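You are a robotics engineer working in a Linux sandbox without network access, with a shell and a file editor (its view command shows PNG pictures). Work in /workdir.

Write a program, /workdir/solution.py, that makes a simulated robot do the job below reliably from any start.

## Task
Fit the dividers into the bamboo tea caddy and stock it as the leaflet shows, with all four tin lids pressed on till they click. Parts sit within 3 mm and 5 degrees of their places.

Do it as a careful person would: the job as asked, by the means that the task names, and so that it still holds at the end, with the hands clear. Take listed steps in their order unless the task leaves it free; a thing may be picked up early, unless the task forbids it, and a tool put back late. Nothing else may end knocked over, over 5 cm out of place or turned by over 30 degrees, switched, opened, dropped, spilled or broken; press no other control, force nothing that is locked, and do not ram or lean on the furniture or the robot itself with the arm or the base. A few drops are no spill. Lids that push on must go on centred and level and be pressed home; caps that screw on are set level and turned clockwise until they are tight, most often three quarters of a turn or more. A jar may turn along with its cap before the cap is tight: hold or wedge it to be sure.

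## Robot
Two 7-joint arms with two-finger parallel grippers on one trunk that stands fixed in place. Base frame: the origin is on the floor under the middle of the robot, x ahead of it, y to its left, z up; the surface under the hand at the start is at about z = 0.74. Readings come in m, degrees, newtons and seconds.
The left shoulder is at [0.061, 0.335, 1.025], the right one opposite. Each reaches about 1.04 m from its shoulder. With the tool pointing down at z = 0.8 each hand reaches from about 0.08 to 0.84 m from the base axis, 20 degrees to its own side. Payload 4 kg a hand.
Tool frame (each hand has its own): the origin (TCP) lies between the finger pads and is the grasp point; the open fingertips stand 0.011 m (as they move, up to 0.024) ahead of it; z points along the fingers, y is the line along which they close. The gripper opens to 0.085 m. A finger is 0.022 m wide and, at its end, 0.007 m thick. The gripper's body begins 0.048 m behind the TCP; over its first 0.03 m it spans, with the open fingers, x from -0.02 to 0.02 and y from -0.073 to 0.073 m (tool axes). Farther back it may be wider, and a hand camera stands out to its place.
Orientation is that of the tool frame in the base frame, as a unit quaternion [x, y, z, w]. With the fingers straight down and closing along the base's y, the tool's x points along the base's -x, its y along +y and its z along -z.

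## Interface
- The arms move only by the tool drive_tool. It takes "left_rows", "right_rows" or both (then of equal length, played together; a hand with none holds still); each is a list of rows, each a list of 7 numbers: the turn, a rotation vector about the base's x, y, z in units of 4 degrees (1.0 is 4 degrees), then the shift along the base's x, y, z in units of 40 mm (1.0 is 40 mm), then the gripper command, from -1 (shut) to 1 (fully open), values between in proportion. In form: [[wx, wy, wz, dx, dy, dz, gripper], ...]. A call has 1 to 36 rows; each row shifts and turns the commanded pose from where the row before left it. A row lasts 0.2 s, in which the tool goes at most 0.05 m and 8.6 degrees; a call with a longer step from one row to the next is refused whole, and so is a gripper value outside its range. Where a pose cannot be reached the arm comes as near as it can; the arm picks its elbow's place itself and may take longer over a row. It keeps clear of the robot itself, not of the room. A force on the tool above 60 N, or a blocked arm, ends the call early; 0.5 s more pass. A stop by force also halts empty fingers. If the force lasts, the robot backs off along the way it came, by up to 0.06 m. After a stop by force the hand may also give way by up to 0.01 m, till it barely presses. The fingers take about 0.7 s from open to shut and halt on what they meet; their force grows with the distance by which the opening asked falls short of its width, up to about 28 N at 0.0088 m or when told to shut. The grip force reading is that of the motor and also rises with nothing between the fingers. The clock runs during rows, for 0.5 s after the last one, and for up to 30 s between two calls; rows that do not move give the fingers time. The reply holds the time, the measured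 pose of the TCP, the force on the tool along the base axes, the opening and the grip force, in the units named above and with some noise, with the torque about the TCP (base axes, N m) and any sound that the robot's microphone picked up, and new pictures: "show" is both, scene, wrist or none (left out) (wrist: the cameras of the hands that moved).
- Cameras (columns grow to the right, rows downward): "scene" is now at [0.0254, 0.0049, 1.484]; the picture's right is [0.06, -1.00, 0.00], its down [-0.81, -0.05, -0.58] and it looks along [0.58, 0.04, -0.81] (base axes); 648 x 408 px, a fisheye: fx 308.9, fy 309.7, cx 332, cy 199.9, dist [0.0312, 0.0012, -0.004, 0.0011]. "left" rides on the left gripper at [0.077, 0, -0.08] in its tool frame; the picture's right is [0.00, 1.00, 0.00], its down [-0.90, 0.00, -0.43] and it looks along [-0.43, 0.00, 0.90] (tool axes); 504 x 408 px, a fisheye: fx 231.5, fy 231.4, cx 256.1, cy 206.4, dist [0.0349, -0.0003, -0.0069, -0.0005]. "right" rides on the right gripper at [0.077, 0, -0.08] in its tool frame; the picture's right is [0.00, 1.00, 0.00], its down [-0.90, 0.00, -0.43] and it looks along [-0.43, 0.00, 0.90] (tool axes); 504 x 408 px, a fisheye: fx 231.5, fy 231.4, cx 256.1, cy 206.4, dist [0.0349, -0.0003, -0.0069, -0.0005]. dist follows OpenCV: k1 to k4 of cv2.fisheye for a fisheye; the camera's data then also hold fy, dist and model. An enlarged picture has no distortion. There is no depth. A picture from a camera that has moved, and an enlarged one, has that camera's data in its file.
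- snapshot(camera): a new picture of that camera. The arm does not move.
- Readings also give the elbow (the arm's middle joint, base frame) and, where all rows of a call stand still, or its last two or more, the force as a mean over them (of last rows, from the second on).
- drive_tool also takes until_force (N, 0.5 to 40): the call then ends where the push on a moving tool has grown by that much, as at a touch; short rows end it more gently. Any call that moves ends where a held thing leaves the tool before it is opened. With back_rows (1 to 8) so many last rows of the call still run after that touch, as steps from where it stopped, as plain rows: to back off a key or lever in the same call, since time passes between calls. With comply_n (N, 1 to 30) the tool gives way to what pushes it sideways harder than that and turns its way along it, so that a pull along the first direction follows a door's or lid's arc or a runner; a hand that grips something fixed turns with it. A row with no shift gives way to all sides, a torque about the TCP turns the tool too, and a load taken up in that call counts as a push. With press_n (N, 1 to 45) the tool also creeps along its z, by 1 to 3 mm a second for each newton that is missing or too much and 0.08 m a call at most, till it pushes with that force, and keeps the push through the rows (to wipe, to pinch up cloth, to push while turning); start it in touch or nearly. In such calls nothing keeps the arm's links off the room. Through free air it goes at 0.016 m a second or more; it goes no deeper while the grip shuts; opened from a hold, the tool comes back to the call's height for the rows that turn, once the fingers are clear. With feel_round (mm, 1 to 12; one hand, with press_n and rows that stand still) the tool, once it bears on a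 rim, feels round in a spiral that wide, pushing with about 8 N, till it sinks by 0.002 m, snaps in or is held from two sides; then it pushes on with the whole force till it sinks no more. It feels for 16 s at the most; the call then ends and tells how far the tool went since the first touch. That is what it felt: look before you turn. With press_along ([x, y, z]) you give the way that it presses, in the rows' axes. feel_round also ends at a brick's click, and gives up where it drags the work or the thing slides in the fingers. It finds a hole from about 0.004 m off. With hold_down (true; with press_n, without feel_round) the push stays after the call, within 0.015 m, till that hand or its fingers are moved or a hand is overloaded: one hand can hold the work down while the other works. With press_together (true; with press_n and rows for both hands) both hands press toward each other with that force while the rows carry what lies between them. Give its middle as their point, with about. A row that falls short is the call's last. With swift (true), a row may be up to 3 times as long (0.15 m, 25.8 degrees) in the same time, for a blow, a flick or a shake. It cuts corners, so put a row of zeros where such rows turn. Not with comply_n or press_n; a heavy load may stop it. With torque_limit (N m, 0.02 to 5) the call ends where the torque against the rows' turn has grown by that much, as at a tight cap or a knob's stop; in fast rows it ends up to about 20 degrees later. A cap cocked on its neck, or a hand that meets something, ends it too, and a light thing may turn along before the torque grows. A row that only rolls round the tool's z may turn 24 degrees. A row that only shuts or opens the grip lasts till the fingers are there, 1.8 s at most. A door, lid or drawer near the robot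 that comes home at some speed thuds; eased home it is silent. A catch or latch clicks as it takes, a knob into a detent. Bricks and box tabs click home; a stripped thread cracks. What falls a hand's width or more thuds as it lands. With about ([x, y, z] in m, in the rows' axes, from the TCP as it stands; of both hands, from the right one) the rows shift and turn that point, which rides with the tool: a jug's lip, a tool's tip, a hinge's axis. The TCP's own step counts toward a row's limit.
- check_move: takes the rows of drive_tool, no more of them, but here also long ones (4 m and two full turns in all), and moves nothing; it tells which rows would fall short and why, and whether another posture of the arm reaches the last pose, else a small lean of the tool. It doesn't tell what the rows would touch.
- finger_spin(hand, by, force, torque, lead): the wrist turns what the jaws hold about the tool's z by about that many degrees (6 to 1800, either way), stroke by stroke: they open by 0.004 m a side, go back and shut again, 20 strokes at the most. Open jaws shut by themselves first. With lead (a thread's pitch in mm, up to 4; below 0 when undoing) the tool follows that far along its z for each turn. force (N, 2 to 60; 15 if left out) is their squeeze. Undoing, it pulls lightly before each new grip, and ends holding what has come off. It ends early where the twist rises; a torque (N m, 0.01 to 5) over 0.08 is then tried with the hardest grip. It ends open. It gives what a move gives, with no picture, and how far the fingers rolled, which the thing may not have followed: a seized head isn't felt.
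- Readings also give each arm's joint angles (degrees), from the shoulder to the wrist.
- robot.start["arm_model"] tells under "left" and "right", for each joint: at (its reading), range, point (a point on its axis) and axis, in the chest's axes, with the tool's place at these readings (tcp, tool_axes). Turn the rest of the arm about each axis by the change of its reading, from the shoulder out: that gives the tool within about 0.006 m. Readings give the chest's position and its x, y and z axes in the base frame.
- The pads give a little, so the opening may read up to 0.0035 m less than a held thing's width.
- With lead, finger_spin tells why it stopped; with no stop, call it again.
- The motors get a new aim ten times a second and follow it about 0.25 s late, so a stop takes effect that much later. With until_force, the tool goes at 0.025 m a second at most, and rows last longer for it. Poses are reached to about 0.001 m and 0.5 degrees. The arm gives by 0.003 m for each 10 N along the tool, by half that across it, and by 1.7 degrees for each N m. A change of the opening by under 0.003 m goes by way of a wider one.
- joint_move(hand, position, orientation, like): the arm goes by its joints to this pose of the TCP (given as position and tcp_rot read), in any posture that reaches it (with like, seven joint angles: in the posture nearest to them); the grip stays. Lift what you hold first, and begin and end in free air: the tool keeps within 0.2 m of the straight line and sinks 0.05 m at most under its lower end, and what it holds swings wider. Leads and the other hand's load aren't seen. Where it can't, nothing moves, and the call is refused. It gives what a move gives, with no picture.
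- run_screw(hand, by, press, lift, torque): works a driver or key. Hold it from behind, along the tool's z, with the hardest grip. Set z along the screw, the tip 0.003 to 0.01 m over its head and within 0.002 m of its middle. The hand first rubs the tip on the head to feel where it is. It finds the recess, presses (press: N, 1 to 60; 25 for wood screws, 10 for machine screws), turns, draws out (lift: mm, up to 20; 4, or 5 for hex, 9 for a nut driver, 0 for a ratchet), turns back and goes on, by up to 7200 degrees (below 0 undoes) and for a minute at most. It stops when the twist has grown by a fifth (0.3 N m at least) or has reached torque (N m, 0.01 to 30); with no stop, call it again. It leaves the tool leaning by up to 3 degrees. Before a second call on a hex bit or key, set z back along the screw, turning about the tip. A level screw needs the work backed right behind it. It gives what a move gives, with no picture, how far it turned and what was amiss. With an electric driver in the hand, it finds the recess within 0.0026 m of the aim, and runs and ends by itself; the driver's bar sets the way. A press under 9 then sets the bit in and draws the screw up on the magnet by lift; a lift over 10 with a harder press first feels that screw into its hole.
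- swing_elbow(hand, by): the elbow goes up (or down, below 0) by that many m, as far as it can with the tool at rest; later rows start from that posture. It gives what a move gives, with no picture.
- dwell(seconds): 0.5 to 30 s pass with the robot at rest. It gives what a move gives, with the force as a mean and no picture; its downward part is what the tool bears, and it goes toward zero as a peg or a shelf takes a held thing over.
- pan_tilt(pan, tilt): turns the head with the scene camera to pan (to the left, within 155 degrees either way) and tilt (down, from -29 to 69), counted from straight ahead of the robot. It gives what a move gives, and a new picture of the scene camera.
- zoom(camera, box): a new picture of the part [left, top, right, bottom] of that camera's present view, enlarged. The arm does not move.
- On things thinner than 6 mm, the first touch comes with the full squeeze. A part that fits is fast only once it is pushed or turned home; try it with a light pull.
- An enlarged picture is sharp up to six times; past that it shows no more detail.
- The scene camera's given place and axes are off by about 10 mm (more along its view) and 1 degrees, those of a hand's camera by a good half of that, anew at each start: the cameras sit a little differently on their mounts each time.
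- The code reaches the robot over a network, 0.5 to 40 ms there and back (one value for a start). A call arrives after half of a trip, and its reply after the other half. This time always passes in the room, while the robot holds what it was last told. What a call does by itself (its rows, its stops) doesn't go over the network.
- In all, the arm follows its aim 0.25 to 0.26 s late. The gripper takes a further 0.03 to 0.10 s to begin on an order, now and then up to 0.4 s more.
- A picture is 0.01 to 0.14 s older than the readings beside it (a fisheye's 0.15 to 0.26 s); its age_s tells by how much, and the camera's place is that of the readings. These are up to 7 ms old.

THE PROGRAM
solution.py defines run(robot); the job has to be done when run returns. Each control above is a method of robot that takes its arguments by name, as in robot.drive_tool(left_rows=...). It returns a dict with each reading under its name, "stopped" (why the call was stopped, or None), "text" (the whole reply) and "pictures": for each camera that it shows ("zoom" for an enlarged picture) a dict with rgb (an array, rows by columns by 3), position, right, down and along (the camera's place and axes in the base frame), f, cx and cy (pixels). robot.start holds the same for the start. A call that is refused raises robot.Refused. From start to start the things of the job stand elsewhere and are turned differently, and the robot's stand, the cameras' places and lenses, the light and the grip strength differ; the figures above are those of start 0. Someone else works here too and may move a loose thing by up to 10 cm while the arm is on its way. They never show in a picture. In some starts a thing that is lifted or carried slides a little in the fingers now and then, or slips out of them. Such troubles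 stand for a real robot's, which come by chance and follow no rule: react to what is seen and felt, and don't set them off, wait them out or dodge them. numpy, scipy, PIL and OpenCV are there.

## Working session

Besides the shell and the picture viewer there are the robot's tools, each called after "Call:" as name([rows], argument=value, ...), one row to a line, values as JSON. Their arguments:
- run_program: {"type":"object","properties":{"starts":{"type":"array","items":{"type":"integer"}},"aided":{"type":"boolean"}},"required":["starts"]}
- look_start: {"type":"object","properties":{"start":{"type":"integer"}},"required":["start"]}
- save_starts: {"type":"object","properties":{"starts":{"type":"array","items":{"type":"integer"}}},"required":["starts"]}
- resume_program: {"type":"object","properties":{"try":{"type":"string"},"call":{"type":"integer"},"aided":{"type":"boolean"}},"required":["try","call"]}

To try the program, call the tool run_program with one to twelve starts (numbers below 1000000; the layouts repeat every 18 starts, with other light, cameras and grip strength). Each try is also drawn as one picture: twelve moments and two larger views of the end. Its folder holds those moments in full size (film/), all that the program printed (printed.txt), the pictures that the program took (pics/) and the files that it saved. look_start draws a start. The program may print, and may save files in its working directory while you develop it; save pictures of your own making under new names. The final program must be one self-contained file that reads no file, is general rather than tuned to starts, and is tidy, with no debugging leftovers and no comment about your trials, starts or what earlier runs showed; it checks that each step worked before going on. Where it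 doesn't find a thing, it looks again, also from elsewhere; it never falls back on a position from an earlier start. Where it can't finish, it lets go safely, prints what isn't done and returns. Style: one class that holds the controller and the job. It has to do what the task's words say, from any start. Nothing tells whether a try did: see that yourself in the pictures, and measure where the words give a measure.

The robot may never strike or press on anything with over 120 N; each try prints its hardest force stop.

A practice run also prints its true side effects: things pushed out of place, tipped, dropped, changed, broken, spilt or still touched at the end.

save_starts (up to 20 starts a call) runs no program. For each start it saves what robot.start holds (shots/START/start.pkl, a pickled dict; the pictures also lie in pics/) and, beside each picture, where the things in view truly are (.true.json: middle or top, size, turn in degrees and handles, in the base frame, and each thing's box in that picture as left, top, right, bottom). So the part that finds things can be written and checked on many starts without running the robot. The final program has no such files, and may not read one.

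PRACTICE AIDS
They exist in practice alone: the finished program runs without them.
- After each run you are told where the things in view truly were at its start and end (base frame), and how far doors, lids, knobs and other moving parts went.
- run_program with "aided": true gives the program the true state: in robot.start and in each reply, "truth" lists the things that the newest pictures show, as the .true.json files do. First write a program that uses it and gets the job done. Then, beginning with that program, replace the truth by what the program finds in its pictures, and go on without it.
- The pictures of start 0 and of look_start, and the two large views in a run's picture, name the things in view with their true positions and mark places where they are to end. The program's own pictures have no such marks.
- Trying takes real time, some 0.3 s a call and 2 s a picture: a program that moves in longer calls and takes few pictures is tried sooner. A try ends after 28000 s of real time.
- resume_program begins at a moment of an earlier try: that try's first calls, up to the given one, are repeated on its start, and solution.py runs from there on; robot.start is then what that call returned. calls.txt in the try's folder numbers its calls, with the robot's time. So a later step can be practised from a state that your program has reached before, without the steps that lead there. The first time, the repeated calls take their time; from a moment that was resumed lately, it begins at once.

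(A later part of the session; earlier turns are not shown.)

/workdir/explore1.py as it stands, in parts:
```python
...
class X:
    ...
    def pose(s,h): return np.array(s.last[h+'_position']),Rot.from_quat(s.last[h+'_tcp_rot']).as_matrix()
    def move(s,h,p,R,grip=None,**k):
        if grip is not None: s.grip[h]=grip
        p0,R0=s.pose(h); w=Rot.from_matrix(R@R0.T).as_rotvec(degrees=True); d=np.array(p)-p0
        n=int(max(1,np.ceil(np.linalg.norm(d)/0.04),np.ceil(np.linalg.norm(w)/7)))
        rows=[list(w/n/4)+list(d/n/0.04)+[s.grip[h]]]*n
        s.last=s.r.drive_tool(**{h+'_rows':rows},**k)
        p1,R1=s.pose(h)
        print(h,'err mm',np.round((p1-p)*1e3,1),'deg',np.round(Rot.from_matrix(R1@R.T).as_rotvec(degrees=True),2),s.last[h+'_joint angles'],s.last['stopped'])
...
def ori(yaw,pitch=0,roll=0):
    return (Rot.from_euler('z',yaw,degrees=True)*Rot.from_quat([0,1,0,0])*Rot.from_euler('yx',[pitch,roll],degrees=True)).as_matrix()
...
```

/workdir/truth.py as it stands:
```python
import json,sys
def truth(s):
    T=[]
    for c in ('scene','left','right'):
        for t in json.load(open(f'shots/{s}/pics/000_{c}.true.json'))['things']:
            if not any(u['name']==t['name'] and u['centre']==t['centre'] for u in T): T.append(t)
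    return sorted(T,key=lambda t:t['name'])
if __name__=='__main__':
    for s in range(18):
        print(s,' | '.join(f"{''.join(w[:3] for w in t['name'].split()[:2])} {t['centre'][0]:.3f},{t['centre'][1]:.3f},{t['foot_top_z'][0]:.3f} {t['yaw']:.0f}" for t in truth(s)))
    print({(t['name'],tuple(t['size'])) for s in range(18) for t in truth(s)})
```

```bash
cd /workdir; head -48 runs/005_start0/printed.txt | cut -c1-130
```

```text
plain
[[1.08 0.84 1.12 0.16 0.19 0.17]
 [1.18 0.87 0.92 0.15 0.17 0.08]
 [1.17 0.9  0.96 0.15 0.16 0.08]
 [0.79 0.94 0.94 0.16 0.11 0.08]
 [0.75 0.9  0.67 0.15 0.17 0.08]]
[[-0.6  -0.73 -0.65 -0.12  0.04 -0.11]
 [-0.83 -1.42 -0.57 -0.1  -0.14 -0.13]
 [-1.25 -0.86 -1.37 -0.01 -0.2  -0.06]
 [-1.6  -1.21 -0.17  0.06 -0.3  -0.04]
 [-1.31  0.1  -1.03 -0.18 -0.08  0.  ]
 [-1.15 -0.32 -1.34  0.27 -0.04 -0.05]]
a
[[1.8  0.89 1.28 0.15 0.22 0.09]
 [1.81 0.87 1.33 0.15 0.22 0.13]
 [1.81 0.86 1.31 0.15 0.22 0.13]
 [1.74 0.58 1.61 0.16 0.18 0.11]
 [1.69 0.64 1.21 0.15 0.22 0.13]]
[[-1.6   0.37 -0.95  0.04 -0.16  0.15]
 [-1.13 -0.02 -0.67  0.06 -0.31  0.02]
 [-2.05  0.34 -0.37 -0.13 -0.24  0.16]
 [-2.3  -0.11 -1.17 -0.1  -0.26 -0.03]
 [-2.31  1.4  -1.93  0.32 -0.19 -0.07]
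 [-0.95  1.48 -1.94  0.11 -0.07  0.21]]
b
[[2.66 2.3  1.36 0.28 0.32 0.17]
 [2.56 2.19 1.24 0.28 0.36 0.16]
 [2.56 2.19 1.26 0.28 0.34 0.16]
 [2.29 2.13 1.82 0.3  0.32 0.18]
 [2.28 2.14 1.52 0.29 0.39 0.16]]
[[-2.    1.87 -0.75  0.04 -0.52 -0.08]
 [-2.83  2.08 -1.07  0.3  -0.24  0.18]
 [-1.55  2.04 -1.47  0.19 -0.5   0.16]
 [-3.3   2.89 -0.87 -0.   -0.2  -0.04]
 [-2.51  2.1  -1.83  0.41 -0.27 -0.07]
 [-2.75  1.98 -1.24  0.43 -0.03  0.27]]
c
[[2.73 2.73 1.37 0.3  0.25 0.16]
 [2.77 2.76 1.27 0.31 0.24 0.17]
 [2.77 2.74 1.32 0.29 0.25 0.17]
 [3.12 2.95 1.57 0.3  0.22 0.12]
 [2.99 3.04 1.14 0.31 0.24 0.17]]
[[-2.7   2.37 -2.05 -0.11 -0.44  0.02]
 [-2.63  1.98 -1.37  0.3  -0.09  0.36]
 [-3.25  2.34 -1.17  0.09 -0.17  0.16]
 [-2.8   3.19 -0.67  0.06 -0.3  -0.04]
 [-2.61  2.9  -0.83  0.55 -0.09 -0.07]
 [-2.55  3.38 -1.34  0.32  0.2   0.12]]
```

```bash
cd /workdir; cat > solution.py <<'E'
import sys; sys.path.insert(0,'/workdir')
from explore1 import *
def run(robot):
    x=X(robot); h='left'
    x.move(h,[0.5,0.2,1.0],ori(-90)); p,R=x.pose(h)
    def err():
        p1,R1=x.pose(h); return np.round(np.r_[(p1-p)*1e3,Rot.from_matrix(R1@R.T).as_rotvec(degrees=True)],2)
    def d(rows): x.last=robot.drive_tool(left_rows=[list(r)+[1] for r in rows])
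    for name,a,b in [('exact',[[0,0,0,.5,.5,0]]*5,[[0,0,0,-.25,-.25,0]]*10),
                     ('round3',[[0,0,0,.1004,.1004,0]]*20,[[0,0,0,-.502,-.502,0]]*4),
                     ('round2',[[0,0,0,.104,.104,0]]*20,[[0,0,0,-.52,-.52,0]]*4),
                     ('rot',[[.2,.2,1.5,.5,.5,0]]*5,[[-.2,-.2,-1.5,-.5,-.5,0]]*5),
                     ('fast',[[0,0,0,0,1,0]]*5,[[0,0,0,0,-.25,0]]*20)]:
        print(name)
        for i in range(5): d(a); d(b); print(err())
        p,R=x.pose(h)
E
```

```text
(no output)
```

Call:
run_program(starts=[0])

```text
start 0: the program ran to its end; ended at 136 s after 51 calls; force stops 0; side effects: none; picture: runs/006_start0/film.png
truly, at the start (base frame, m): bamboo tea caddy middle [0.618, 0.154, 0.762], turned -91.0 degrees; long divider middle [0.585, 0.583, 0.766], turned -2.0 degrees; short divider middle [0.584, 0.545, 0.766], turned -92.0 degrees; short divider middle [0.583, 0.507, 0.766], turned -92.0 degrees; short divider middle [0.582, 0.469, 0.766], turned -92.0 degrees; black coffee tin middle [0.479, -0.345, 0.771], turned -95.0 degrees; blue sugar tin middle [0.674, -0.366, 0.771], turned 121.0 degrees; orange cocoa tin middle [0.557, -0.135, 0.775], turned 39.0 degrees; pink whitener tin middle [0.432, 0.024, 0.771], turned -126.0 degrees; red tea packet middle [0.81, -0.117, 0.797], turned 1.0 degrees; green tea packet middle [0.68, -0.257, 0.801], turned -90.0 degrees; yellow tea packet middle [0.552, 0.683, 0.797], turned -14.0 degrees; purple tea packet middle [0.652, -0.177, 0.801], turned -85.0 degrees; stirrer pot middle [0.694, 0.512, 0.793], turned -76.0 degrees; tin lid middle [0.797, -0.276, 0.752], turned -25.0 degrees; tin lid middle [0.563, -0.37, 0.752], turned -179.0 degrees
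truly, at the end (base frame, m): bamboo tea caddy middle [0.618, 0.154, 0.762], turned -91.0 degrees; long divider middle [0.585, 0.583, 0.766], turned -2.0 degrees; short divider middle [0.584, 0.545, 0.766], turned -92.0 degrees; short divider middle [0.583, 0.507, 0.766], turned -92.0 degrees; short divider middle [0.582, 0.469, 0.766], turned -92.0 degrees; black coffee tin middle [0.479, -0.345, 0.771], turned -95.0 degrees; blue sugar tin middle [0.674, -0.366, 0.771], turned 121.0 degrees; orange cocoa tin middle [0.557, -0.135, 0.775], turned 39.0 degrees; pink whitener tin middle [0.432, 0.024, 0.771], turned -126.0 degrees; red tea packet middle [0.81, -0.117, 0.797], turned 1.0 degrees; green tea packet middle [0.68, -0.257, 0.801], turned -90.0 degrees; yellow tea packet middle [0.552, 0.683, 0.797], turned -14.0 degrees; purple tea packet middle [0.652, -0.177, 0.801], turned -85.0 degrees; stirrer pot middle [0.694, 0.512, 0.793], turned -76.0 degrees; tin lid middle [0.797, -0.276, 0.752], turned -25.0 degrees; tin lid middle [0.563, -0.37, 0.752], turned -179.0 degrees
left err mm [ 0.4 -0.8 -0.4] deg [ 0.08  0.08 -0.08] [21.9, 22.8, 8.0, 86.6, -3.2, 71.0, -103.3] None
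exact
[-0.1   0.2   0.    0.08 -0.08  0.08]
[ 0.    0.5  -0.2   0.    0.    0.08]
[-0.2  -0.6   0.4   0.08 -0.08  0.08]
[-0.1  -1.2   0.1   0.08 -0.08  0.08]
[ 0.6   0.    0.4   0.08 -0.08  0.08]
round3
[-1.6 -0.3  0.4  0.   0.   0. ]
[-2.2 -1.2  0.5  0.   0.   0. ]
[-2.9  -2.   -0.8  -0.08 -0.08 -0.  ]
[-2.2  -2.1   1.   -0.08 -0.08 -0.  ]
[-3.9 -2.6  0.   0.   0.   0. ]
round2
[ 2.    0.   -0.3  -0.08 -0.08 -0.  ]
[ 2.6   2.    0.4  -0.08 -0.08 -0.  ]
[ 3.3   3.6  -0.4  -0.08 -0.08 -0.  ]
[4.5 4.1 0.3 0.  0.  0. ]
[ 5.8   4.1   0.5  -0.08 -0.08 -0.  ]
rot
[-0.4   0.   -0.9   0.08  0.08  0.16]
[-0.4   0.2  -1.    0.    0.16  0.  ]
[-0.9   0.7  -1.1  -0.   -0.16 -0.  ]
[-0.2   0.5  -1.1  -0.   -0.16  0.16]
[-0.6   1.1  -0.2  -0.   -0.16 -0.  ]
fast
[ 0.1  -0.5  -0.5  -0.    0.16  0.16]
[ 0.1  -0.4  -1.   -0.16  0.16  0.16]
[ 0.7   0.   -0.3  -0.16  0.16  0.16]
[ 0.6  -0.6  -0.7  -0.16  0.16  0.16]
[ 0.4   0.   -0.3  -0.16  0.16  0.16]
```

```bash
cd /workdir; cat > solution.py <<'E'
import sys; sys.path.insert(0,'/workdir')
from explore1 import *
def run(robot):
    x=X(robot); h='left'; cmd=list(x.pose(h)); rng=np.random.default_rng(0)
    def rows(p,R,v=0.04,w_=7):
        p0,R0=cmd
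        w=Rot.from_matrix(R@R0.T).as_rotvec(degrees=True); d=p-p0
        n=int(max(1,np.ceil(np.linalg.norm(d)/v-1e-2),np.ceil(np.linalg.norm(w)/w_-1e-2)))
        out=[]
        for i in range(1,n+1):
            dd=np.round(p0+d*i/n-cmd[0],4); ww=np.round(Rot.from_matrix(Rot.from_rotvec(w*i/n,degrees=True).as_matrix()@R0@cmd[1].T).as_rotvec(degrees=True),1)
            cmd[:]=[cmd[0]+dd,Rot.from_rotvec(ww,degrees=True).as_matrix()@cmd[1]]
            out.append(list(ww/4)+list(dd/.04)+[1])
        return out
    def err():
        p1,R1=x.pose(h); return np.r_[(p1-cmd[0])*1e3,Rot.from_matrix(R1@cmd[1].T).as_rotvec(degrees=True)]
    Z=[[0,0,0,0,0,0,1]]
    T=[(np.array([rng.uniform(.45,.68),rng.uniform(.05,.4),rng.uniform(.95,1.0)]),ori(rng.uniform(-150,-40),rng.uniform(-10,10))) for i in range(6)]
    for name,(dp,da) in dict(plain=(0,0),a=(0.003,1.2),b=(0.006,2.5),c=(0.0,1.5)).items():
        E=[]
        for p,R in T:
            rw=[]
            if da: rw+=rows(p+[0,0,dp],Rot.from_rotvec([0,0,da],degrees=True).as_matrix()@R)+Z*2
            rw+=rows(p,R)
            x.last=robot.drive_tool(left_rows=rw); e=[err()]
            x.last=robot.drive_tool(left_rows=Z*2); e.append(err())
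            v={'plain':.002,'a':.003,'b':.005,'c':.01}[name]
            x.last=robot.drive_tool(left_rows=rows(p-[0,0,.03],R,v)); e.append(err())
            x.last=robot.drive_tool(left_rows=Z*2); e.append(err())
            E.append(e)
        E=np.array(E); print(name); print(np.round(np.sqrt((E**2).mean(0)),2)); print(np.round(E[:,1],2))
E
```

```text
(no output)
```

Call:
run_program(starts=[0])

```text
start 0: the program ran to its end; ended at 170 s after 96 calls; force stops 0; side effects: none; picture: runs/007_start0/film.png
truly, at the start (base frame, m): bamboo tea caddy middle [0.618, 0.154, 0.762], turned -91.0 degrees; long divider middle [0.585, 0.583, 0.766], turned -2.0 degrees; short divider middle [0.584, 0.545, 0.766], turned -92.0 degrees; short divider middle [0.583, 0.507, 0.766], turned -92.0 degrees; short divider middle [0.582, 0.469, 0.766], turned -92.0 degrees; black coffee tin middle [0.479, -0.345, 0.771], turned -95.0 degrees; blue sugar tin middle [0.674, -0.366, 0.771], turned 121.0 degrees; orange cocoa tin middle [0.557, -0.135, 0.775], turned 39.0 degrees; pink whitener tin middle [0.432, 0.024, 0.771], turned -126.0 degrees; red tea packet middle [0.81, -0.117, 0.797], turned 1.0 degrees; green tea packet middle [0.68, -0.257, 0.801], turned -90.0 degrees; yellow tea packet middle [0.552, 0.683, 0.797], turned -14.0 degrees; purple tea packet middle [0.652, -0.177, 0.801], turned -85.0 degrees; stirrer pot middle [0.694, 0.512, 0.793], turned -76.0 degrees; tin lid middle [0.797, -0.276, 0.752], turned -25.0 degrees; tin lid middle [0.563, -0.37, 0.752], turned -179.0 degrees
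truly, at the end (base frame, m): bamboo tea caddy middle [0.618, 0.154, 0.762], turned -91.0 degrees; long divider middle [0.585, 0.583, 0.766], turned -2.0 degrees; short divider middle [0.584, 0.545, 0.766], turned -92.0 degrees; short divider middle [0.583, 0.507, 0.766], turned -92.0 degrees; short divider middle [0.582, 0.469, 0.766], turned -92.0 degrees; black coffee tin middle [0.479, -0.345, 0.771], turned -95.0 degrees; blue sugar tin middle [0.674, -0.366, 0.771], turned 121.0 degrees; orange cocoa tin middle [0.557, -0.135, 0.775], turned 39.0 degrees; pink whitener tin middle [0.432, 0.024, 0.771], turned -126.0 degrees; red tea packet middle [0.81, -0.117, 0.797], turned 1.0 degrees; green tea packet middle [0.68, -0.257, 0.801], turned -90.0 degrees; yellow tea packet middle [0.552, 0.683, 0.797], turned -14.0 degrees; purple tea packet middle [0.652, -0.177, 0.801], turned -85.0 degrees; stirrer pot middle [0.694, 0.512, 0.793], turned -76.0 degrees; tin lid middle [0.797, -0.276, 0.752], turned -25.0 degrees; tin lid middle [0.563, -0.37, 0.752], turned -179.0 degrees
plain
[[0.59 0.62 0.51 0.18 0.09 0.2 ]
 [0.66 0.34 0.43 0.1  0.09 0.15]
 [0.28 0.45 0.35 0.1  0.09 0.14]
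 [0.31 0.45 0.33 0.1  0.09 0.14]]
[[ 0.1   0.2  -0.1   0.06 -0.16  0.05]
 [ 0.8  -0.1  -0.3  -0.23 -0.    0.02]
 [-0.2  -0.2   0.4   0.02 -0.07  0.31]
 [ 0.2   0.1  -0.3  -0.03 -0.1   0.01]
 [-1.1  -0.5   0.5  -0.   -0.09  0.05]
 [-0.8   0.6   0.7  -0.05 -0.06  0.18]]
a
[[0.3  0.51 0.18 0.07 0.12 0.12]
 [0.26 0.44 0.17 0.06 0.14 0.16]
 [0.26 0.25 0.23 0.09 0.12 0.15]
 [0.25 0.23 0.23 0.06 0.14 0.16]]
[[-0.    0.1   0.    0.   -0.04  0.05]
 [ 0.5  -0.5   0.2   0.08  0.18 -0.13]
 [ 0.1  -0.1   0.2  -0.01 -0.13  0.27]
 [-0.1   0.2   0.2  -0.03 -0.24  0.16]
 [-0.2  -0.9   0.2  -0.04 -0.02  0.14]
 [ 0.3  -0.2   0.1  -0.11  0.09  0.09]]
b
[[0.36 0.3  0.54 0.11 0.11 0.16]
 [0.38 0.32 0.38 0.12 0.12 0.18]
 [0.3  0.31 0.46 0.12 0.11 0.13]
 [0.29 0.3  0.38 0.11 0.11 0.13]]
[[ 0.6   0.1   0.    0.09 -0.22  0.14]
 [ 0.3  -0.6   0.8   0.02  0.06  0.02]
 [-0.1   0.    0.2   0.2  -0.04  0.16]
 [-0.    0.4   0.2  -0.13  0.02 -0.01]
 [-0.5   0.3  -0.2   0.13 -0.09  0.29]
 [-0.4   0.1  -0.3   0.01 -0.13  0.23]]
c
[[0.56 0.41 0.37 0.11 0.17 0.08]
 [0.54 0.4  0.32 0.09 0.12 0.07]
 [0.15 0.3  0.42 0.08 0.15 0.07]
 [0.27 0.31 0.23 0.09 0.12 0.07]]
[[ 0.1  -0.1   0.2   0.12  0.13  0.03]
 [-0.2  -0.3   0.4  -0.06 -0.19 -0.01]
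 [ 0.1   0.3  -0.4   0.06  0.05  0.04]
 [ 0.5   0.4  -0.1  -0.15  0.07 -0.01]
 [ 1.1  -0.5  -0.4  -0.05 -0.16 -0.04]
 [ 0.5  -0.6   0.3  -0.05  0.05 -0.15]]
```

```bash
cd /workdir
cat > vis.py <<'E'
import numpy as np, cv2, json, glob
from types import SimpleNamespace as NS
from scipy.spatial.transform import Rotation as Rot
from scipy.optimize import least_squares
from PIL import Image
def mkpic(P):
    return NS(rgb=np.asarray(P['rgb']).astype(np.float32),pos=np.array(P['position'],float),A=Rot.from_matrix(np.array([P['right'],P['down'],P['along']]).T).as_matrix(),
      f=np.array([P['f'],P.get('fy',P['f'])]),c=np.array([P['cx'],P['cy']]),dist=P.get('dist') if P.get('model')=='fisheye' else None)
def load(fn):
    P=json.load(open(fn[:-4]+'.json')); P['rgb']=np.array(Image.open(fn).convert('RGB')); return mkpic(P)
def project(p,X,m=np.zeros(9)):
    A=p.A@Rot.from_rotvec(m[:3]).as_matrix(); v=(X-p.pos-p.A@m[3:6])@A
    if p.dist is None: xy=v[...,:2]/v[...,2:]
    else:
        n=np.hypot(v[...,0],v[...,1])+1e-12; th=np.arctan2(n,v[...,2]); k=p.dist
        xy=v[...,:2]*(th*(1+k[0]*th**2+k[1]*th**4+k[2]*th**6+k[3]*th**8)/n)[...,None]
    return xy*p.f*(1+m[6])+p.c+m[7:9]
def samp(img,uv):
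    sh=uv.shape[:-1]; u=uv.reshape(sh[0],-1,2).astype(np.float32)
    return cv2.remap(img,u[...,0],u[...,1],cv2.INTER_LINEAR,borderMode=cv2.BORDER_REPLICATE).reshape(*sh,-1)
def measure(p,X,T,m,reach):
    uv=project(p,X,m); t=project(p,X+T*1e-4,m)-uv; t/=np.linalg.norm(t,axis=1,keepdims=True); n=t[:,::-1]*[1,-1]
    s=np.arange(-reach-1.5,reach+1.6,.5)
    pr=samp(p.rgb,uv[:,None,None]+s[None,:,None,None]*n[:,None,None]+np.array([-2,-1,0,1,2])[None,None,:,None]*t[:,None,None]).mean(2)
    g=np.linalg.norm(pr[:,4:]-pr[:,:-4],axis=2); s=s[2:-2]
    pk=(g[:,1:-1]>=g[:,2:])&(g[:,1:-1]>g[:,:-2])
    sc=pk*g[:,1:-1]*np.exp(-.5*(s[1:-1]/reach*1.5)**2); i=sc.argmax(1)+1; k=np.arange(len(X))
    a,b,c=g[k,i-1],g[k,i],g[k,i+1]; d=s[i]+.25*(a-c)/np.minimum(a-2*b+c,-1e-6)
    H,W=p.rgb.shape[:2]
    ok=(sc.max(1)>8)&(uv>reach+3).all(1)&(uv<[W-reach-3,H-reach-3]).all(1)&(samp(p.rgb,uv[:,None])[:,0].max(1)>45)
    return uv+d[:,None]*n,n,ok
def ortho(p,m,O,ex,ey,w,h,res):
    a,b=np.meshgrid(np.arange(-w/2,w/2+1e-9,res),np.arange(h/2,-h/2-1e-9,-res))
    uv=project(p,O+a[...,None]*ex+b[...,None]*ey,m).astype(np.float32)
    return cv2.remap(p.rgb,uv[...,0],uv[...,1],cv2.INTER_CUBIC).clip(0,255).astype(np.uint8)
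def rz(a): return Rot.from_euler('z',a).as_matrix()
def rect(hx,hy,z,step=.004,inset=.004):
    X=[];T=[]
    for s in(1,-1):
        for x in np.linspace(-hx+inset,hx-inset,int(2*hx/step)): X.append([x,s*hy,z]);T.append([1,0,0])
        for y in np.linspace(-hy+inset,hy-inset,int(2*hy/step)): X.append([s*hx,y,z]);T.append([0,1,0])
    return np.array(X),np.array(T,float)
E
cat > geo1.py <<'E'
from vis import *
import pickle
L=pickle.load(open('runs/003_start0/log.pkl','rb'))
pics=[mkpic(l['pic']) for l in L if l['tag'] in('caddy','detail')]
wide=[p for p in pics if p.f[0]<400]
U,T=rect(1,1,0,2/40,.04); 
def pts(q):
    X=np.vstack([U*[q[4],q[5],1],U*[q[6],q[7],1]]); R=rz(q[3]); return X@R.T+q[:3],np.vstack([T,T])@R.T
q=np.array([.6185,.182,.784,np.radians(-91),.146,.0765,.135,.066]); m=np.zeros(9)
for it,(mm,ps) in enumerate([(6,wide),(5,wide),(4,wide),(3,wide),(2,wide),(1.5,pics),(1,pics),(1,pics)]):
    X,TT=pts(q); obs=[measure(p,X,TT,m,max(2,mm*1e-3*p.f[0]/.3)) for p in ps]
    def res(v,split=False):
        X,_=pts(v[:8]); r=[((project(p,X,v[8:])-u)*n).sum(1)[ok]*300/p.f[0] for p,(u,n,ok) in zip(ps,obs)]
        return r if split else np.concatenate(r+[v[8:14]/.01*.3,v[14:]/[.001 if it<5 else .02,.01 if it<5 else 2,.01 if it<5 else 2]])
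    s=least_squares(res,np.r_[q,m],loss='cauchy',f_scale=max(.2,mm/5),x_scale=.001); q,m=s.x[:8],s.x[8:]
    print(np.round(q[:3],4),np.degrees(q[3]).round(3),(q[4:]*2e3).round(2),np.degrees(m[:3]).round(2),(m[3:6]*1e3).round(2),m[6:].round(4),np.median(np.abs(s.fun)).round(3))
print([round(float(np.median(np.abs(r))),2) for r in res(s.x,True)])
pickle.dump((q,m),open('tmp/cal3.pkl','wb'))
E
python3 geo1.py
```

```text
[0.6186 0.1807 0.7838] -90.642 [297.18 159.1  277.15 138.35] [ 0.04  0.2  -1.76] [-0.65  1.74 -4.14] [-0.     -0.0004 -0.0004] 0.823
[0.6185 0.1805 0.7838] -90.565 [297.45 159.94 277.1  138.95] [ 0.1   0.56 -2.03] [-2.4   2.23 -1.74] [-0.0107  0.0003  0.0003] 0.482
[0.6185 0.1805 0.7837] -90.519 [296.18 159.24 275.71 138.3 ] [ 0.12  0.61 -2.08] [-2.61  2.34 -0.08] [-0.0121  0.0002  0.    ] 0.457
[0.6185 0.1806 0.7833] -90.46 [293.97 157.89 273.44 137.09] [ 0.02  0.55 -2.14] [-2.28  1.77 -0.54] [-0.0002  0.0003 -0.0002] 0.399
[0.6184 0.1804 0.7831] -90.237 [288.8  155.15 268.7  134.71] [-0.07  0.58 -2.35] [-2.38  1.34  4.43] [-0.0002  0.0002 -0.0002] 0.344
[0.6183 0.1803 0.7834] -90.179 [286.51 153.8  266.72 133.63] [ 0.1   0.61 -2.4 ] [-2.52  1.5   9.04] [-0.0103  0.0334 -0.9004] 0.304
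[0.6183 0.1803 0.7834] -90.169 [284.73 152.85 265.06 132.83] [ 0.12  0.6  -2.41] [-2.43  1.46 11.51] [-0.0136  0.049  -1.0578] 0.298
[0.6183 0.1802 0.7834] -90.172 [283.52 152.24 263.91 132.29] [ 0.12  0.59 -2.41] [-2.37  1.43 13.02] [-0.0153  0.0388 -1.1064] 0.288
[0.17, 0.17, 0.86, 0.08, 0.52, 0.9, 0.16, 0.78, 0.3, 0.11, 0.04, 0.26, 0.26, 0.1, 1.0, 0.29, 0.24, 0.29, 0.44, 0.16]
```

```bash
cd /workdir; cat > geo_leaf.py <<'E'
from vis import *
import pickle
# leaflet corners from the white region in the scene zoom and the wrist pictures of the start
p=load('runs/002_start0/pics/005_zoom.png'); im=p.rgb.astype(np.uint8)
hsv=cv2.cvtColor(im,cv2.COLOR_RGB2HSV); m=((hsv[...,2]>175)&(hsv[...,1]<50)).astype(np.uint8)
m=cv2.morphologyEx(m,cv2.MORPH_CLOSE,np.ones((7,7)))
c=max(cv2.findContours(m,cv2.RETR_EXTERNAL,cv2.CHAIN_APPROX_NONE)[0],key=cv2.contourArea)
q=cv2.approxPolyDP(cv2.convexHull(c),8,True)[:,0].astype(float); print(q)
q=q[np.argsort(q[:,1])]; top=q[:2][np.argsort(q[:2,0])]; bot=q[-2:][np.argsort(q[-2:,0])]
def pts(v):
    x,y,a,w,h,l=v; B=np.array([[0,w/2,0],[0,-w/2,0],[h*np.sin(l),w/2,h*np.cos(l)],[h*np.sin(l),-w/2,h*np.cos(l)]]); return B@rz(a).T+[x,y,.742]
s=least_squares(lambda v:(project(p,pts(v))-np.vstack([bot,top])).ravel(),[.85,.15,0,.4,.3,.3]); print(s.x,np.degrees(s.x[[2,5]]),s.fun.round(1)); print(pts(s.x))
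E
python3 geo_leaf.py
cat > core.py <<'E'
import numpy as np, cv2, pickle
from types import SimpleNamespace as NS
from scipy.spatial.transform import Rotation as Rot
from vis import project, mkpic
CAM=np.array([0.077,0,-0.0793]); CAMA=Rot.from_euler('xyz',[-25.5,0,90],degrees=True).as_matrix()
SH={'left':np.array([.06,.33,1.025]),'right':np.array([.06,-.33,1.025])}
def axes(h,l): return Rot.from_euler('z',h,degrees=True).as_matrix()@np.diag([1.,-1,-1])@Rot.from_euler('y',l,degrees=True).as_matrix()
class Core:
    def __init__(s,r):
        s.r=r; s.last=r.start; s.cmd={}; s.grip={'left':1,'right':1}; s.log=[]
    def pose(s,h): return np.array(s.last[h+'_position']),Rot.from_quat(s.last[h+'_tcp_rot']).as_matrix()
    def home(s,h):
        sg=1 if h=='left' else -1; p=[.3,.62*sg,1.08]
        s.last=s.r.joint_move(hand=h,position=p,orientation=list(Rot.from_matrix(axes(50*sg,0)).as_quat()),like=[-50,15,0,90,0,75,0])
        s.cmd[h]=list(s.pose(h)); s.cur=getattr(s,'cur',{}); s.cur[h]=(np.array(p),50*sg,0); print(h,s.last[h+'_joint angles'],s.last['time_s'])
    def move(s,h,p,hd,ln,still=3,v=.04,**k):
        p0,h0,l0=s.cur[h]; p=np.array(p,float); w0=p0-.3095*axes(h0,l0)[:,2]; w1=p-.3095*axes(hd,ln)[:,2]
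        n=int(max(1,np.ceil((np.linalg.norm(w1-w0)+.31*np.radians(abs(ln-l0)+abs(hd-h0)*np.sin(np.radians(max(abs(ln),abs(l0))))))/v),np.ceil(np.hypot(hd-h0,ln-l0)/8)))
        rows=[]; c=s.cmd[h]
        for t in np.arange(1,n+1)/n:
            R=axes(h0+t*(hd-h0),l0+t*(ln-l0)); d=np.round(w0+t*(w1-w0)+.3095*R[:,2]-c[0],4); w=np.round(Rot.from_matrix(R@c[1].T).as_rotvec(degrees=True),1)
            c[:]=[c[0]+d,Rot.from_rotvec(w,degrees=True).as_matrix()@c[1]]; rows.append([*(w/4),*(d/.04),s.grip[h]])
        rows+=[[0,0,0,0,0,0,s.grip[h]]]*still
        for i in range(0,len(rows),36): s.last=s.r.drive_tool(**{h+'_rows':rows[i:i+36]},**k)
        s.cur[h]=(p,hd,ln); e=s.pose(h)[0]-p
        print(h,np.round(p,3),round(hd),round(ln),'err',np.round(e*1e3,1),s.last[h+'_joint angles'],s.last['stopped'] or '')
    def keep(s,P,cam,tag):
        s.log.append(dict(tag=tag,cam=cam,pic=P,tool=s.pose(cam) if cam!='scene' else None,gap=s.last.get(cam+'_finger_gap'))); return P
    def zoom(s,cam,X,tag):
        if cam=='scene': P=mkpic(s.scene)
        else:
            P=mkpic(s.r.start['pictures'][cam]); p,R=s.pose(cam); P.pos=p+R@CAM; P.A=R@CAMA
        uv=project(P,np.array(X)); H,W=P.rgb.shape[:2]; lo=np.maximum(uv.min(0)-3,0); hi=np.minimum(uv.max(0)+3,[W,H])
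        r=s.r.zoom(camera=cam,box=[int(lo[0]),int(lo[1]),int(hi[0]),int(hi[1])]); return s.keep(r['pictures']['zoom'],cam,tag)
    def snap(s,cam,tag): return s.keep(s.r.snapshot(camera=cam)['pictures'][cam],cam,tag)
    def inreach(s,h,p,hd,ln,lim=.72):
        w=np.array(p)-.3095*axes(hd,ln)[:,2]-SH[h]; r=np.hypot(*w[:2]); m=np.sqrt(lim**2-w[2]**2)
        return np.array(p)-np.r_[w[:2]*max(0,1-m/r),0]
def ball(c,r): return np.array(c)+r*np.vstack([np.eye(3),-np.eye(3)])
def boxpts(c,size,yaw):
    return np.array([[a,b,d] for a in(-.5,0,.5) for b in(-.5,0,.5) for d in(-.5,.5)])*size@Rot.from_euler('z',yaw,degrees=True).as_matrix().T+c
E
cat > solution.py <<'E'
import sys; sys.path.insert(0,'/workdir')
from core import *
def run(robot):
    x=Core(robot); T={t['name']:t for t in robot.start['truth']}
    x.home('left'); x.home('right')
    r=robot.pan_tilt(pan=0,tilt=50); robot.dwell(seconds=.5); x.scene=x.snap('scene','scene')
    for y in (.4,.03,-.33): x.zoom('scene',boxpts([.63,y,.76],[.6,.36,.1],0),'scenezoom')
    c=T['bamboo tea caddy']; C=np.array(c['centre'])+[0,0,.02]; B=boxpts(c['centre'],np.array(c['size'])+[.03,.03,0],c['yaw'])
    x.zoom('scene',B,'scenecaddy')
    for h in('left','right'):
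        sg=1 if h=='left' else -1
        az=np.degrees(np.arctan2(*(C-SH[h])[1::-1]))
        for y,xx,ln in[(.55,.42,0),(.5,.65,20),(.2,.65,10),(.2,.38,0)]:
            p=[xx,y*sg,1.02]; hd=np.degrees(np.arctan2(*(p-SH[h])[1::-1])); x.move(h,x.inreach(h,p,hd,ln),hd,ln); x.snap(h,'survey')
        for dh,ln in[(-110,5),(-50,20),(0,35),(0,0),(50,20),(110,5)]:
            R=axes(az+dh,ln); d=R@np.array([-np.sin(.3),0,np.cos(.3)])
            p=x.inreach(h,C-.29*d-R@CAM,az+dh,ln); p[2]=max(p[2],.94)
            x.move(h,p,az+dh,ln); x.zoom(h,B,'caddy')
        x.move(h,[.3,.62*sg,1.08],50*sg,0)
    pickle.dump(x.log,open('log.pkl','wb'))
E
```

```text
[[  0. 159.]
 [492. 170.]
 [470. 512.]
 [ 16. 498.]]
[0.81465715 0.21415895 0.12720726 0.42494975 0.3027256  0.50552226] [ 7.28843904 28.9642918 ] [ 0.1 -0.2  0.2  0.2 -0.1  0.  -0.2 -0. ]
[[0.78770164 0.42491704 0.742     ]
 [0.84161266 0.00340086 0.742     ]
 [0.93311637 0.44351528 1.00686119]
 [0.98702739 0.02199909 1.00686119]]
```

Call:
run_program(starts=[0,6], aided=true)

```text
start 0: the program ran to its end; ended at 91 s after 51 calls; force stops 0; side effects: none; picture: runs/008_start0/film.png
truly, at the start (base frame, m): bamboo tea caddy middle [0.618, 0.154, 0.762], turned -91.0 degrees; long divider middle [0.585, 0.583, 0.766], turned -2.0 degrees; short divider middle [0.584, 0.545, 0.766], turned -92.0 degrees; short divider middle [0.583, 0.507, 0.766], turned -92.0 degrees; short divider middle [0.582, 0.469, 0.766], turned -92.0 degrees; black coffee tin middle [0.479, -0.345, 0.771], turned -95.0 degrees; blue sugar tin middle [0.674, -0.366, 0.771], turned 121.0 degrees; orange cocoa tin middle [0.557, -0.135, 0.775], turned 39.0 degrees; pink whitener tin middle [0.432, 0.024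, 0.771], turned -126.0 degrees; red tea packet middle [0.81, -0.117, 0.797], turned 1.0 degrees; green tea packet middle [0.68, -0.257, 0.801], turned -90.0 degrees; yellow tea packet middle [0.552, 0.683, 0.797], turned -14.0 degrees; purple tea packet middle [0.652, -0.177, 0.801], turned -85.0 degrees; stirrer pot middle [0.694, 0.512, 0.793], turned -76.0 degrees; tin lid middle [0.797, -0.276, 0.752], turned -25.0 degrees; tin lid middle [0.563, -0.37, 0.752], turned -179.0 degrees
truly, at the end (base frame, m): bamboo tea caddy middle [0.618, 0.154, 0.762], turned -91.0 degrees; long divider middle [0.585, 0.583, 0.766], turned -2.0 degrees; short divider middle [0.584, 0.545, 0.766], turned -92.0 degrees; short divider middle [0.583, 0.507, 0.766], turned -92.0 degrees; short divider middle [0.582, 0.469, 0.766], turned -92.0 degrees; black coffee tin middle [0.479, -0.345, 0.771], turned -95.0 degrees; blue sugar tin middle [0.674, -0.366, 0.771], turned 121.0 degrees; orange cocoa tin middle [0.557, -0.135, 0.775], turned 39.0 degrees; pink whitener tin middle [0.432, 0.024, 0.771], turned -126.0 degrees; red tea packet middle [0.81, -0.117, 0.797], turned 1.0 degrees; green tea packet middle [0.68, -0.257, 0.801], turned -90.0 degrees; yellow tea packet middle [0.552, 0.683, 0.797], turned -14.0 degrees; purple tea packet middle [0.652, -0.177, 0.801], turned -85.0 degrees; stirrer pot middle [0.694, 0.512, 0.793], turned -76.0 degrees; tin lid middle [0.797, -0.276, 0.752], turned -25.0 degrees; tin lid middle [0.563, -0.37, 0.752], turned -179.0 degrees
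left [-51.7, 9.1, -1.4, 90.2, 0.3, 80.7, -0.1] 8.8
right [-54.1, 9.2, -4.0, 90.1, 0.6, 80.7, 0.0] 16.3
left [0.42 0.55 1.02] 31 0 err [ 0.8  0.2 -0.3] [-40.7, 17.7, -12.1, 90.7, 3.6, 71.9, -3.1] 
left [0.65 0.5  1.02] 16 20 err [ 1.2  0.8 -0.3] [-25.8, 30.4, -16.3, 75.3, 11.3, 55.6, -7.4] 
left [0.65 0.2  1.02] -12 10 err [-0.5  0.1  0.4] [0.7, 36.6, -23.6, 63.5, 15.8, 72.5, -9.5] 
left [0.38 0.2  1.02] -22 0 err [-0.4 -0.8  0.9] [-4.0, 8.9, -29.8, 103.1, 4.5, 69.3, -4.8] 
left [0.623 0.161 0.98 ] -128 5 err [ 0.6 -0.3 -0.7] [-3.3, 50.0, -46.2, 53.7, 28.4, 87.8, 95.7] 
left [0.595 0.209 0.971] -68 20 err [-0.4 -0.  -0.3] [-22.5, 36.5, -42.9, 83.3, 8.7, 56.7, 52.0] 
left [0.517 0.186 0.949] -18 35 err [ 0.4 -0.7 -0.1] [12.4, 12.7, -5.6, 125.1, 8.2, 7.4, -7.2] 
left [0.626 0.151 0.98 ] -18 0 err [-0.1 -0.7 -0.1] [14.5, 42.5, -6.8, 56.4, 4.8, 81.2, -2.3] 
left [0.568 0.122 0.971] 32 20 err [ 0.3 -0.3  0.3] [39.1, 29.8, 10.9, 84.6, 14.5, 57.5, -69.1] 
left [0.618 0.145 0.98 ] 92 5 err [0.9 0.1 0.4] [29.0, 43.6, 19.6, 55.4, -8.4, 84.3, -105.5] 
left [0.3  0.62 1.08] 50 0 err [-0.5 -0.6  0.8] [-23.4, 9.2, 32.8, 91.1, -5.1, 81.1, 6.9] 
right [ 0.42 -0.55  1.02] -31 0 err [1.1 0.4 0.9] [-40.0, 17.6, -11.5, 90.6, 3.6, 72.0, -3.4] 
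right [ 0.65 -0.5   1.02] -16 20 err [0.6 0.7 0. ] [-25.9, 30.3, -16.3, 75.5, 11.0, 55.4, -7.5] 
right [ 0.65 -0.2   1.02] 12 10 err [-0.2  0.5 -0.3] [0.5, 36.8, -23.9, 63.3, 15.9, 72.6, -9.7] 
right [ 0.38 -0.2   1.02] 22 0 err [0.8 0.4 2.1] [-4.2, 9.1, -30.1, 102.6, 4.7, 69.7, -4.9] 
right [0.556 0.106 0.98 ] -69 5 err [ 0.3 -0.2  0.6] [43.1, 58.6, -1.8, 23.3, 6.4, 100.0, -111.9] 
right [0.559 0.163 0.971] -9 20 err [0.  1.3 0.9] [50.8, 52.4, -4.7, 41.3, 22.0, 77.7, -65.3] 
right [0.538 0.084 0.949] 41 35 err [-0.2  0.1  0.9] [26.7, 30.9, -21.2, 97.7, 33.9, 20.6, -29.2] 
right [0.566 0.109 0.98 ] 41 0 err [0.3 0.4 0.1] [36.3, 60.1, -26.7, 22.9, 23.3, 99.0, -5.4] 
right [0.619 0.095 0.971] 91 20 err [0.4 0.3 0.8] [16.8, 57.6, -45.0, 40.8, 21.9, 77.1, 48.2] 
right [0.562 0.099 0.98 ] 151 5 err [-0.2  0.2  0.4] [31.6, 62.3, -44.3, 22.1, 34.2, 102.3, 103.0] 
right [ 0.3  -0.62  1.08] -50 0 err [-0.3 -1.1 -0.4] [-53.1, 9.0, -2.7, 90.4, 0.3, 80.4, 0.3]

start 6: the program ran to its end; ended at 91 s after 51 calls; force stops 0; side effects: none; picture: runs/008_start6/film.png
truly, at the start (base frame, m): bamboo tea caddy middle [0.501, 0.108, 0.762], turned 123.0 degrees; long divider middle [0.525, 0.538, 0.766], turned 0.0 degrees; short divider middle [0.525, 0.5, 0.766], turned -90.0 degrees; short divider middle [0.525, 0.462, 0.766], turned -90.0 degrees; short divider middle [0.525, 0.424, 0.766], turned -90.0 degrees; black coffee tin middle [0.572, -0.416, 0.771], turned -101.0 degrees; blue sugar tin middle [0.536, -0.176, 0.775], turned -82.0 degrees; orange cocoa tin middle [0.506, -0.285, 0.775], turned 164.0 degrees; pink whitener tin middle [0.408, -0.303, 0.775], turned -90.0 degrees; red tea packet middle [0.637, -0.177, 0.801], turned -107.0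 degrees; green tea packet middle [0.719, -0.426, 0.797], turned -89.0 degrees; yellow tea packet middle [0.641, 0.435, 0.801], turned -180.0 degrees; purple tea packet middle [0.804, -0.321, 0.797], turned 149.0 degrees; stirrer pot middle [0.507, 0.35, 0.793], turned -124.0 degrees; tin lid middle [0.408, -0.22, 0.755], turned -90.0 degrees; tin lid middle [0.408, -0.137, 0.755], turned -90.0 degrees
truly, at the end (base frame, m): bamboo tea caddy middle [0.501, 0.108, 0.762], turned 123.0 degrees; long divider middle [0.525, 0.538, 0.766], turned 0.0 degrees; short divider middle [0.525, 0.5, 0.766], turned -90.0 degrees; short divider middle [0.525, 0.462, 0.766], turned -90.0 degrees; short divider middle [0.525, 0.424, 0.766], turned -90.0 degrees; black coffee tin middle [0.572, -0.416, 0.771], turned -101.0 degrees; blue sugar tin middle [0.536, -0.176, 0.775], turned -82.0 degrees; orange cocoa tin middle [0.506, -0.285, 0.775], turned 164.0 degrees; pink whitener tin middle [0.408, -0.303, 0.775], turned -90.0 degrees; red tea packet middle [0.637, -0.177, 0.801], turned -107.0 degrees; green tea packet middle [0.719, -0.426, 0.797], turned -89.0 degrees; yellow tea packet middle [0.641, 0.435, 0.801], turned -180.0 degrees; purple tea packet middle [0.804, -0.321, 0.797], turned 149.0 degrees; stirrer pot middle [0.507, 0.35, 0.793], turned -124.0 degrees; tin lid middle [0.408, -0.22, 0.755], turned -90.0 degrees; tin lid middle [0.408, -0.137, 0.755], turned -90.0 degrees
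left [-52.3, 9.1, -2.0, 90.2, 0.5, 80.7, 0.2] 8.9
right [-52.3, 9.2, -2.0, 90.1, 0.4, 80.9, 0.1] 16.7
left [0.42 0.55 1.02] 31 0 err [2.8 0.2 0.5] [-40.4, 18.0, -12.1, 90.1, 3.8, 72.4, -3.9] 
left [0.65 0.5  1.02] 16 20 err [4.4 2.3 0.6] [-25.8, 30.9, -16.3, 74.3, 11.3, 56.1, -7.6] 
left [0.65 0.2  1.02] -12 10 err [1.3 0.9 1.5] [0.0, 37.0, -24.6, 62.8, 16.1, 73.0, -9.6] 
left [0.38 0.2  1.02] -22 0 err [-4.8  2.   0.6] [-5.0, 8.3, -30.7, 103.8, 4.6, 69.2, -5.0] 
left [0.507 0.114 0.98 ] -137 5 err [ 1.   0.4 -1.4] [-5.1, 39.7, -52.3, 77.7, 26.2, 77.6, 90.5] 
left [0.487 0.166 0.971] -77 20 err [ 0.1 -1.6 -0.3] [-25.2, 26.8, -48.7, 100.5, 4.0, 50.2, 56.1] 
left [0.406 0.156 0.949] -27 35 err [-0.6 -1.  -0.1] [5.0, 2.2, -21.9, 138.5, 7.1, 4.7, -6.4] 
left [0.509 0.104 0.98 ] -27 0 err [0.8 0.3 0.3] [17.1, 30.3, -15.4, 79.3, 7.9, 71.4, -6.1] 
left [0.446 0.085 0.971] 23 20 err [-0.2  0.9 -0.8] [45.8, 18.9, 1.7, 102.0, 22.4, 53.2, -80.1] 
left [0.5   0.099 0.98 ] 83 5 err [ 1.9 -0.8 -1.5] [37.3, 30.1, 11.6, 79.1, -1.4, 72.9, -110.0] 
left [0.3  0.62 1.08] 50 0 err [ 1.  -2.5  0.1] [-19.8, 9.6, 36.9, 91.3, -5.9, 81.2, 7.2] 
right [ 0.42 -0.55  1.02] -31 0 err [-1.2 -0.2 -1.8] [-41.2, 17.5, -12.5, 91.3, 3.8, 71.5, -3.4] 
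right [ 0.65 -0.5   1.02] -16 20 err [ 0.7  2.1 -2.8] [-24.7, 30.1, -14.8, 76.1, 10.3, 54.7, -7.2] 
right [ 0.65 -0.2   1.02] 12 10 err [ 1.3  0.8 -3.4] [1.2, 36.7, -22.3, 63.6, 14.9, 71.9, -9.2] 
right [ 0.38 -0.2   1.02] 22 0 err [-1.4 -1.6 -1.3] [-5.0, 8.7, -30.5, 103.7, 4.5, 68.7, -4.7] 
right [0.497 0.116 0.98 ] -65 5 err [ 0.1  0.2 -2.8] [48.5, 49.8, 2.1, 42.2, 3.2, 90.1, -112.1] 
right [0.442 0.113 0.971] -5 20 err [ 2.1 -0.3  0.1] [55.4, 34.5, -5.0, 76.4, 23.9, 62.3, -74.5] 
right [0.426 0.033 0.949] 45 35 err [-0.3 -0.2  1.7] [29.1, 17.6, -19.4, 118.8, 34.5, 11.4, -33.1] 
right [0.507 0.114 0.98 ] 45 0 err [-1.2 -0.6  1.1] [34.6, 51.2, -30.6, 43.7, 23.3, 89.1, -10.3] 
right [0.506 0.049 0.971] 95 20 err [-1.1 -0.3  0.1] [3.7, 44.5, -53.9, 75.8, 21.8, 61.3, 42.7] 
right [0.509 0.104 0.98 ] 155 5 err [ 0.4 -0.2  0.1] [27.0, 57.5, -54.5, 40.6, 38.6, 95.7, 95.2] 
right [ 0.3  -0.62  1.08] -50 0 err [ 0.1  0.2 -0.6] [-62.5, 9.7, -14.2, 90.0, 2.3, 80.5, -1.9]
```

```bash
cd /workdir; cat > geo1.py <<'E'
from vis import *
import pickle,sys
U,T=rect(1,1,0,2/40,.04); 
def pts(q):
    X=np.vstack([U*[q[4],q[5],1],U*[q[6],q[7],1]]); R=rz(q[3]); return X@R.T+q[:3],np.vstack([T,T])@R.T
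for run,c,yaw in[('008_start0',[.618,.154],-91),('008_start6',[.501,.108],123)]:
  L=pickle.load(open(f'runs/{run}/log.pkl','rb'))
  for h in('left','right'):
    ps=[mkpic(l['pic']) for l in L if l['tag']=='caddy' and l['cam']==h]
    a=np.radians(yaw); q=np.array([c[0]-.027*np.cos(a),c[1]-.027*np.sin(a),.784,a,.146,.0765,.135,.066]); m=np.zeros(9)
    for it,mm in enumerate([7,6,5,4,3,2,1.5,1,1]):
        X,TT=pts(q); obs=[measure(p,X,TT,m,max(2,mm*1e-3*p.f[0]/.3)) for p in ps]
        def res(v,split=False):
            X,_=pts(v[:8]); r=[((project(p,X,v[8:])-u)*n).sum(1)[ok]*300/p.f[0] for p,(u,n,ok) in zip(ps,obs)]
            return r if split else np.concatenate(r+[v[8:14]/.01*.3,v[14:]/[.0001 if it<7 else .02,.01 if it<7 else 2,.01 if it<7 else 2],(v[4:8]-[.146,.0765,.135,.066])*(1e5 if it<4 else 0)])
        s=least_squares(res,np.r_[q,m],loss='cauchy',f_scale=max(.2,mm/5),x_scale=.001); q,m=s.x[:8],s.x[8:]
        if it in(6,8): print(run,h,np.round(q[:3],4),np.degrees(q[3]).round(3),(q[4:]*2e3).round(2),np.degrees(m[:3]).round(2),(m[3:6]*1e3).round(2),m[6:].round(4),np.median(np.abs(s.fun)).round(3))
    print([round(float(np.median(np.abs(r))),2) for r in res(s.x,True)])
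    pickle.dump((q,m),open(f'tmp/cal_{run}_{h}.pkl','wb'))
E
python3 geo1.py
```

```text
008_start0 left [0.6187 0.1814 0.7828] -91.344 [276.85 145.41 257.55 126.23] [-0.21  0.21 -1.3 ] [-0.43 -1.61 21.97] [-0.     -0.0001 -0.0002] 0.126
008_start0 left [0.6187 0.1799 0.7828] -91.39 [260.95 137.04 242.73 118.97] [-0.14  0.13 -1.26] [-0.35 -4.5  39.13] [-0.0078 -0.3081 -1.0949] 0.118
[0.1, 0.13, 0.1, 0.11, 0.13, 0.14]
008_start0 right [0.6171 0.1833 0.7947] -89.933 [294.78 153.96 275.28 133.97] [ 1.02  1.   -0.9 ] [ -5.09   7.23 -10.83] [-0.     -0.     -0.0001] 0.402
008_start0 right [0.6169 0.1835 0.799 ] -89.37 [298.04 155.38 278.13 135.63] [ 1.34  0.68 -1.53] [-4.67  4.48 -5.91] [-0.0401 -2.2555 -5.4156] 0.288
[0.19, 0.37, 0.63, 0.22, 0.34, 0.21]
008_start6 left [0.5181 0.0867 0.7675] 125.109 [280.84 145.87 262.46 133.64] [-1.11  0.29 -3.16] [ 0.31 -9.32 17.97] [ 0.      0.0001 -0.0002] 0.395
008_start6 left [0.5188 0.0859 0.7651] 125.337 [291.48 151.23 272.32 138.35] [-1.24  0.42 -3.28] [-2.47 -9.77  2.97] [ 0.0243 -2.0782 -0.695 ] 0.354
[0.24, 0.35, 0.77, 0.49, 0.2, 0.19]
008_start6 right [0.5169 0.0826 0.7826] 123.125 [304.44 159.93 283.76 139.16] [ 0.48  0.03 -0.99] [  1.45  -0.18 -16.31] [-0. -0.  0.] 0.102
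008_start6 right [0.517  0.0825 0.7828] 123.157 [305.44 160.47 284.71 139.63] [ 0.52  0.04 -1.02] [ 1.340e+00 -1.000e-02 -1.628e+01] [-0.0039 -0.1334 -0.17  ] 0.101
[0.1, 0.08, 0.09, 0.13, 0.11, 0.1]
```

```bash
cd /workdir
cat > solution.py <<'E'
import sys; sys.path.insert(0,'/workdir')
from core import *
def run(robot):
    x=Core(robot); h='left'
    x.home('left'); x.home('right')
    def st(tag):
        p1,R1=x.pose(h); c=x.cmd[h]; print('  ',tag,x.last['time_s'],np.round((p1-c[0])*1e3,1),np.round(Rot.from_matrix(R1@c[1].T).as_rotvec(degrees=True),2))
    for p,hd,ln in[([.42,.55,1.02],31,0),([.65,.5,1.02],16,20),([.38,.2,1.02],-22,0)]:
        x.move(h,p,hd,ln); st('end')
        for i in range(3): x.last=robot.dwell(seconds=.5); st('dwell')
        for d in([.002,0,0],[-.002,0,0],[0,0,-.02],[0,.002,0],[0,-.002,0]):
            x.move(h,x.cur[h][0]+d,hd,ln,still=0,v=.004); st(str(d))
    robot.pan_tilt(pan=10,tilt=45); robot.dwell(seconds=.5); x.scene=x.snap('scene','scene')
    P=x.scene; Q=np.array(P['position'])+np.array(P['along'])*.6
    for hd,g in[(10,1),(10,.34),(10,-.6),(-80,-.6)]:
        x.grip[h]=g; x.move(h,Q,hd,45 if hd>0 else 0,still=5); print(x.last['left_finger_gap'])
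        x.zoom('scene',ball(Q-.06*axes(hd,45 if hd>0 else 0)[:,2],.11),'grip')
    robot.pan_tilt(pan=10,tilt=5); robot.dwell(seconds=.5); x.scene=x.snap('scene','scene')
    P=x.scene; Q=np.array(P['position'])+np.array(P['along'])*.45+[0,0,-.12]
    for hd,g in[(10,1),(10,-.6),(-80,-.6)]:
        x.grip[h]=g; x.move(h,Q,hd,0,still=5); print(x.last['left_finger_gap'])
        x.zoom('scene',ball(Q+[0,0,.09],.13),'grip')
    pickle.dump(x.log,open('log.pkl','wb'))
E
```

```text
(no output)
```

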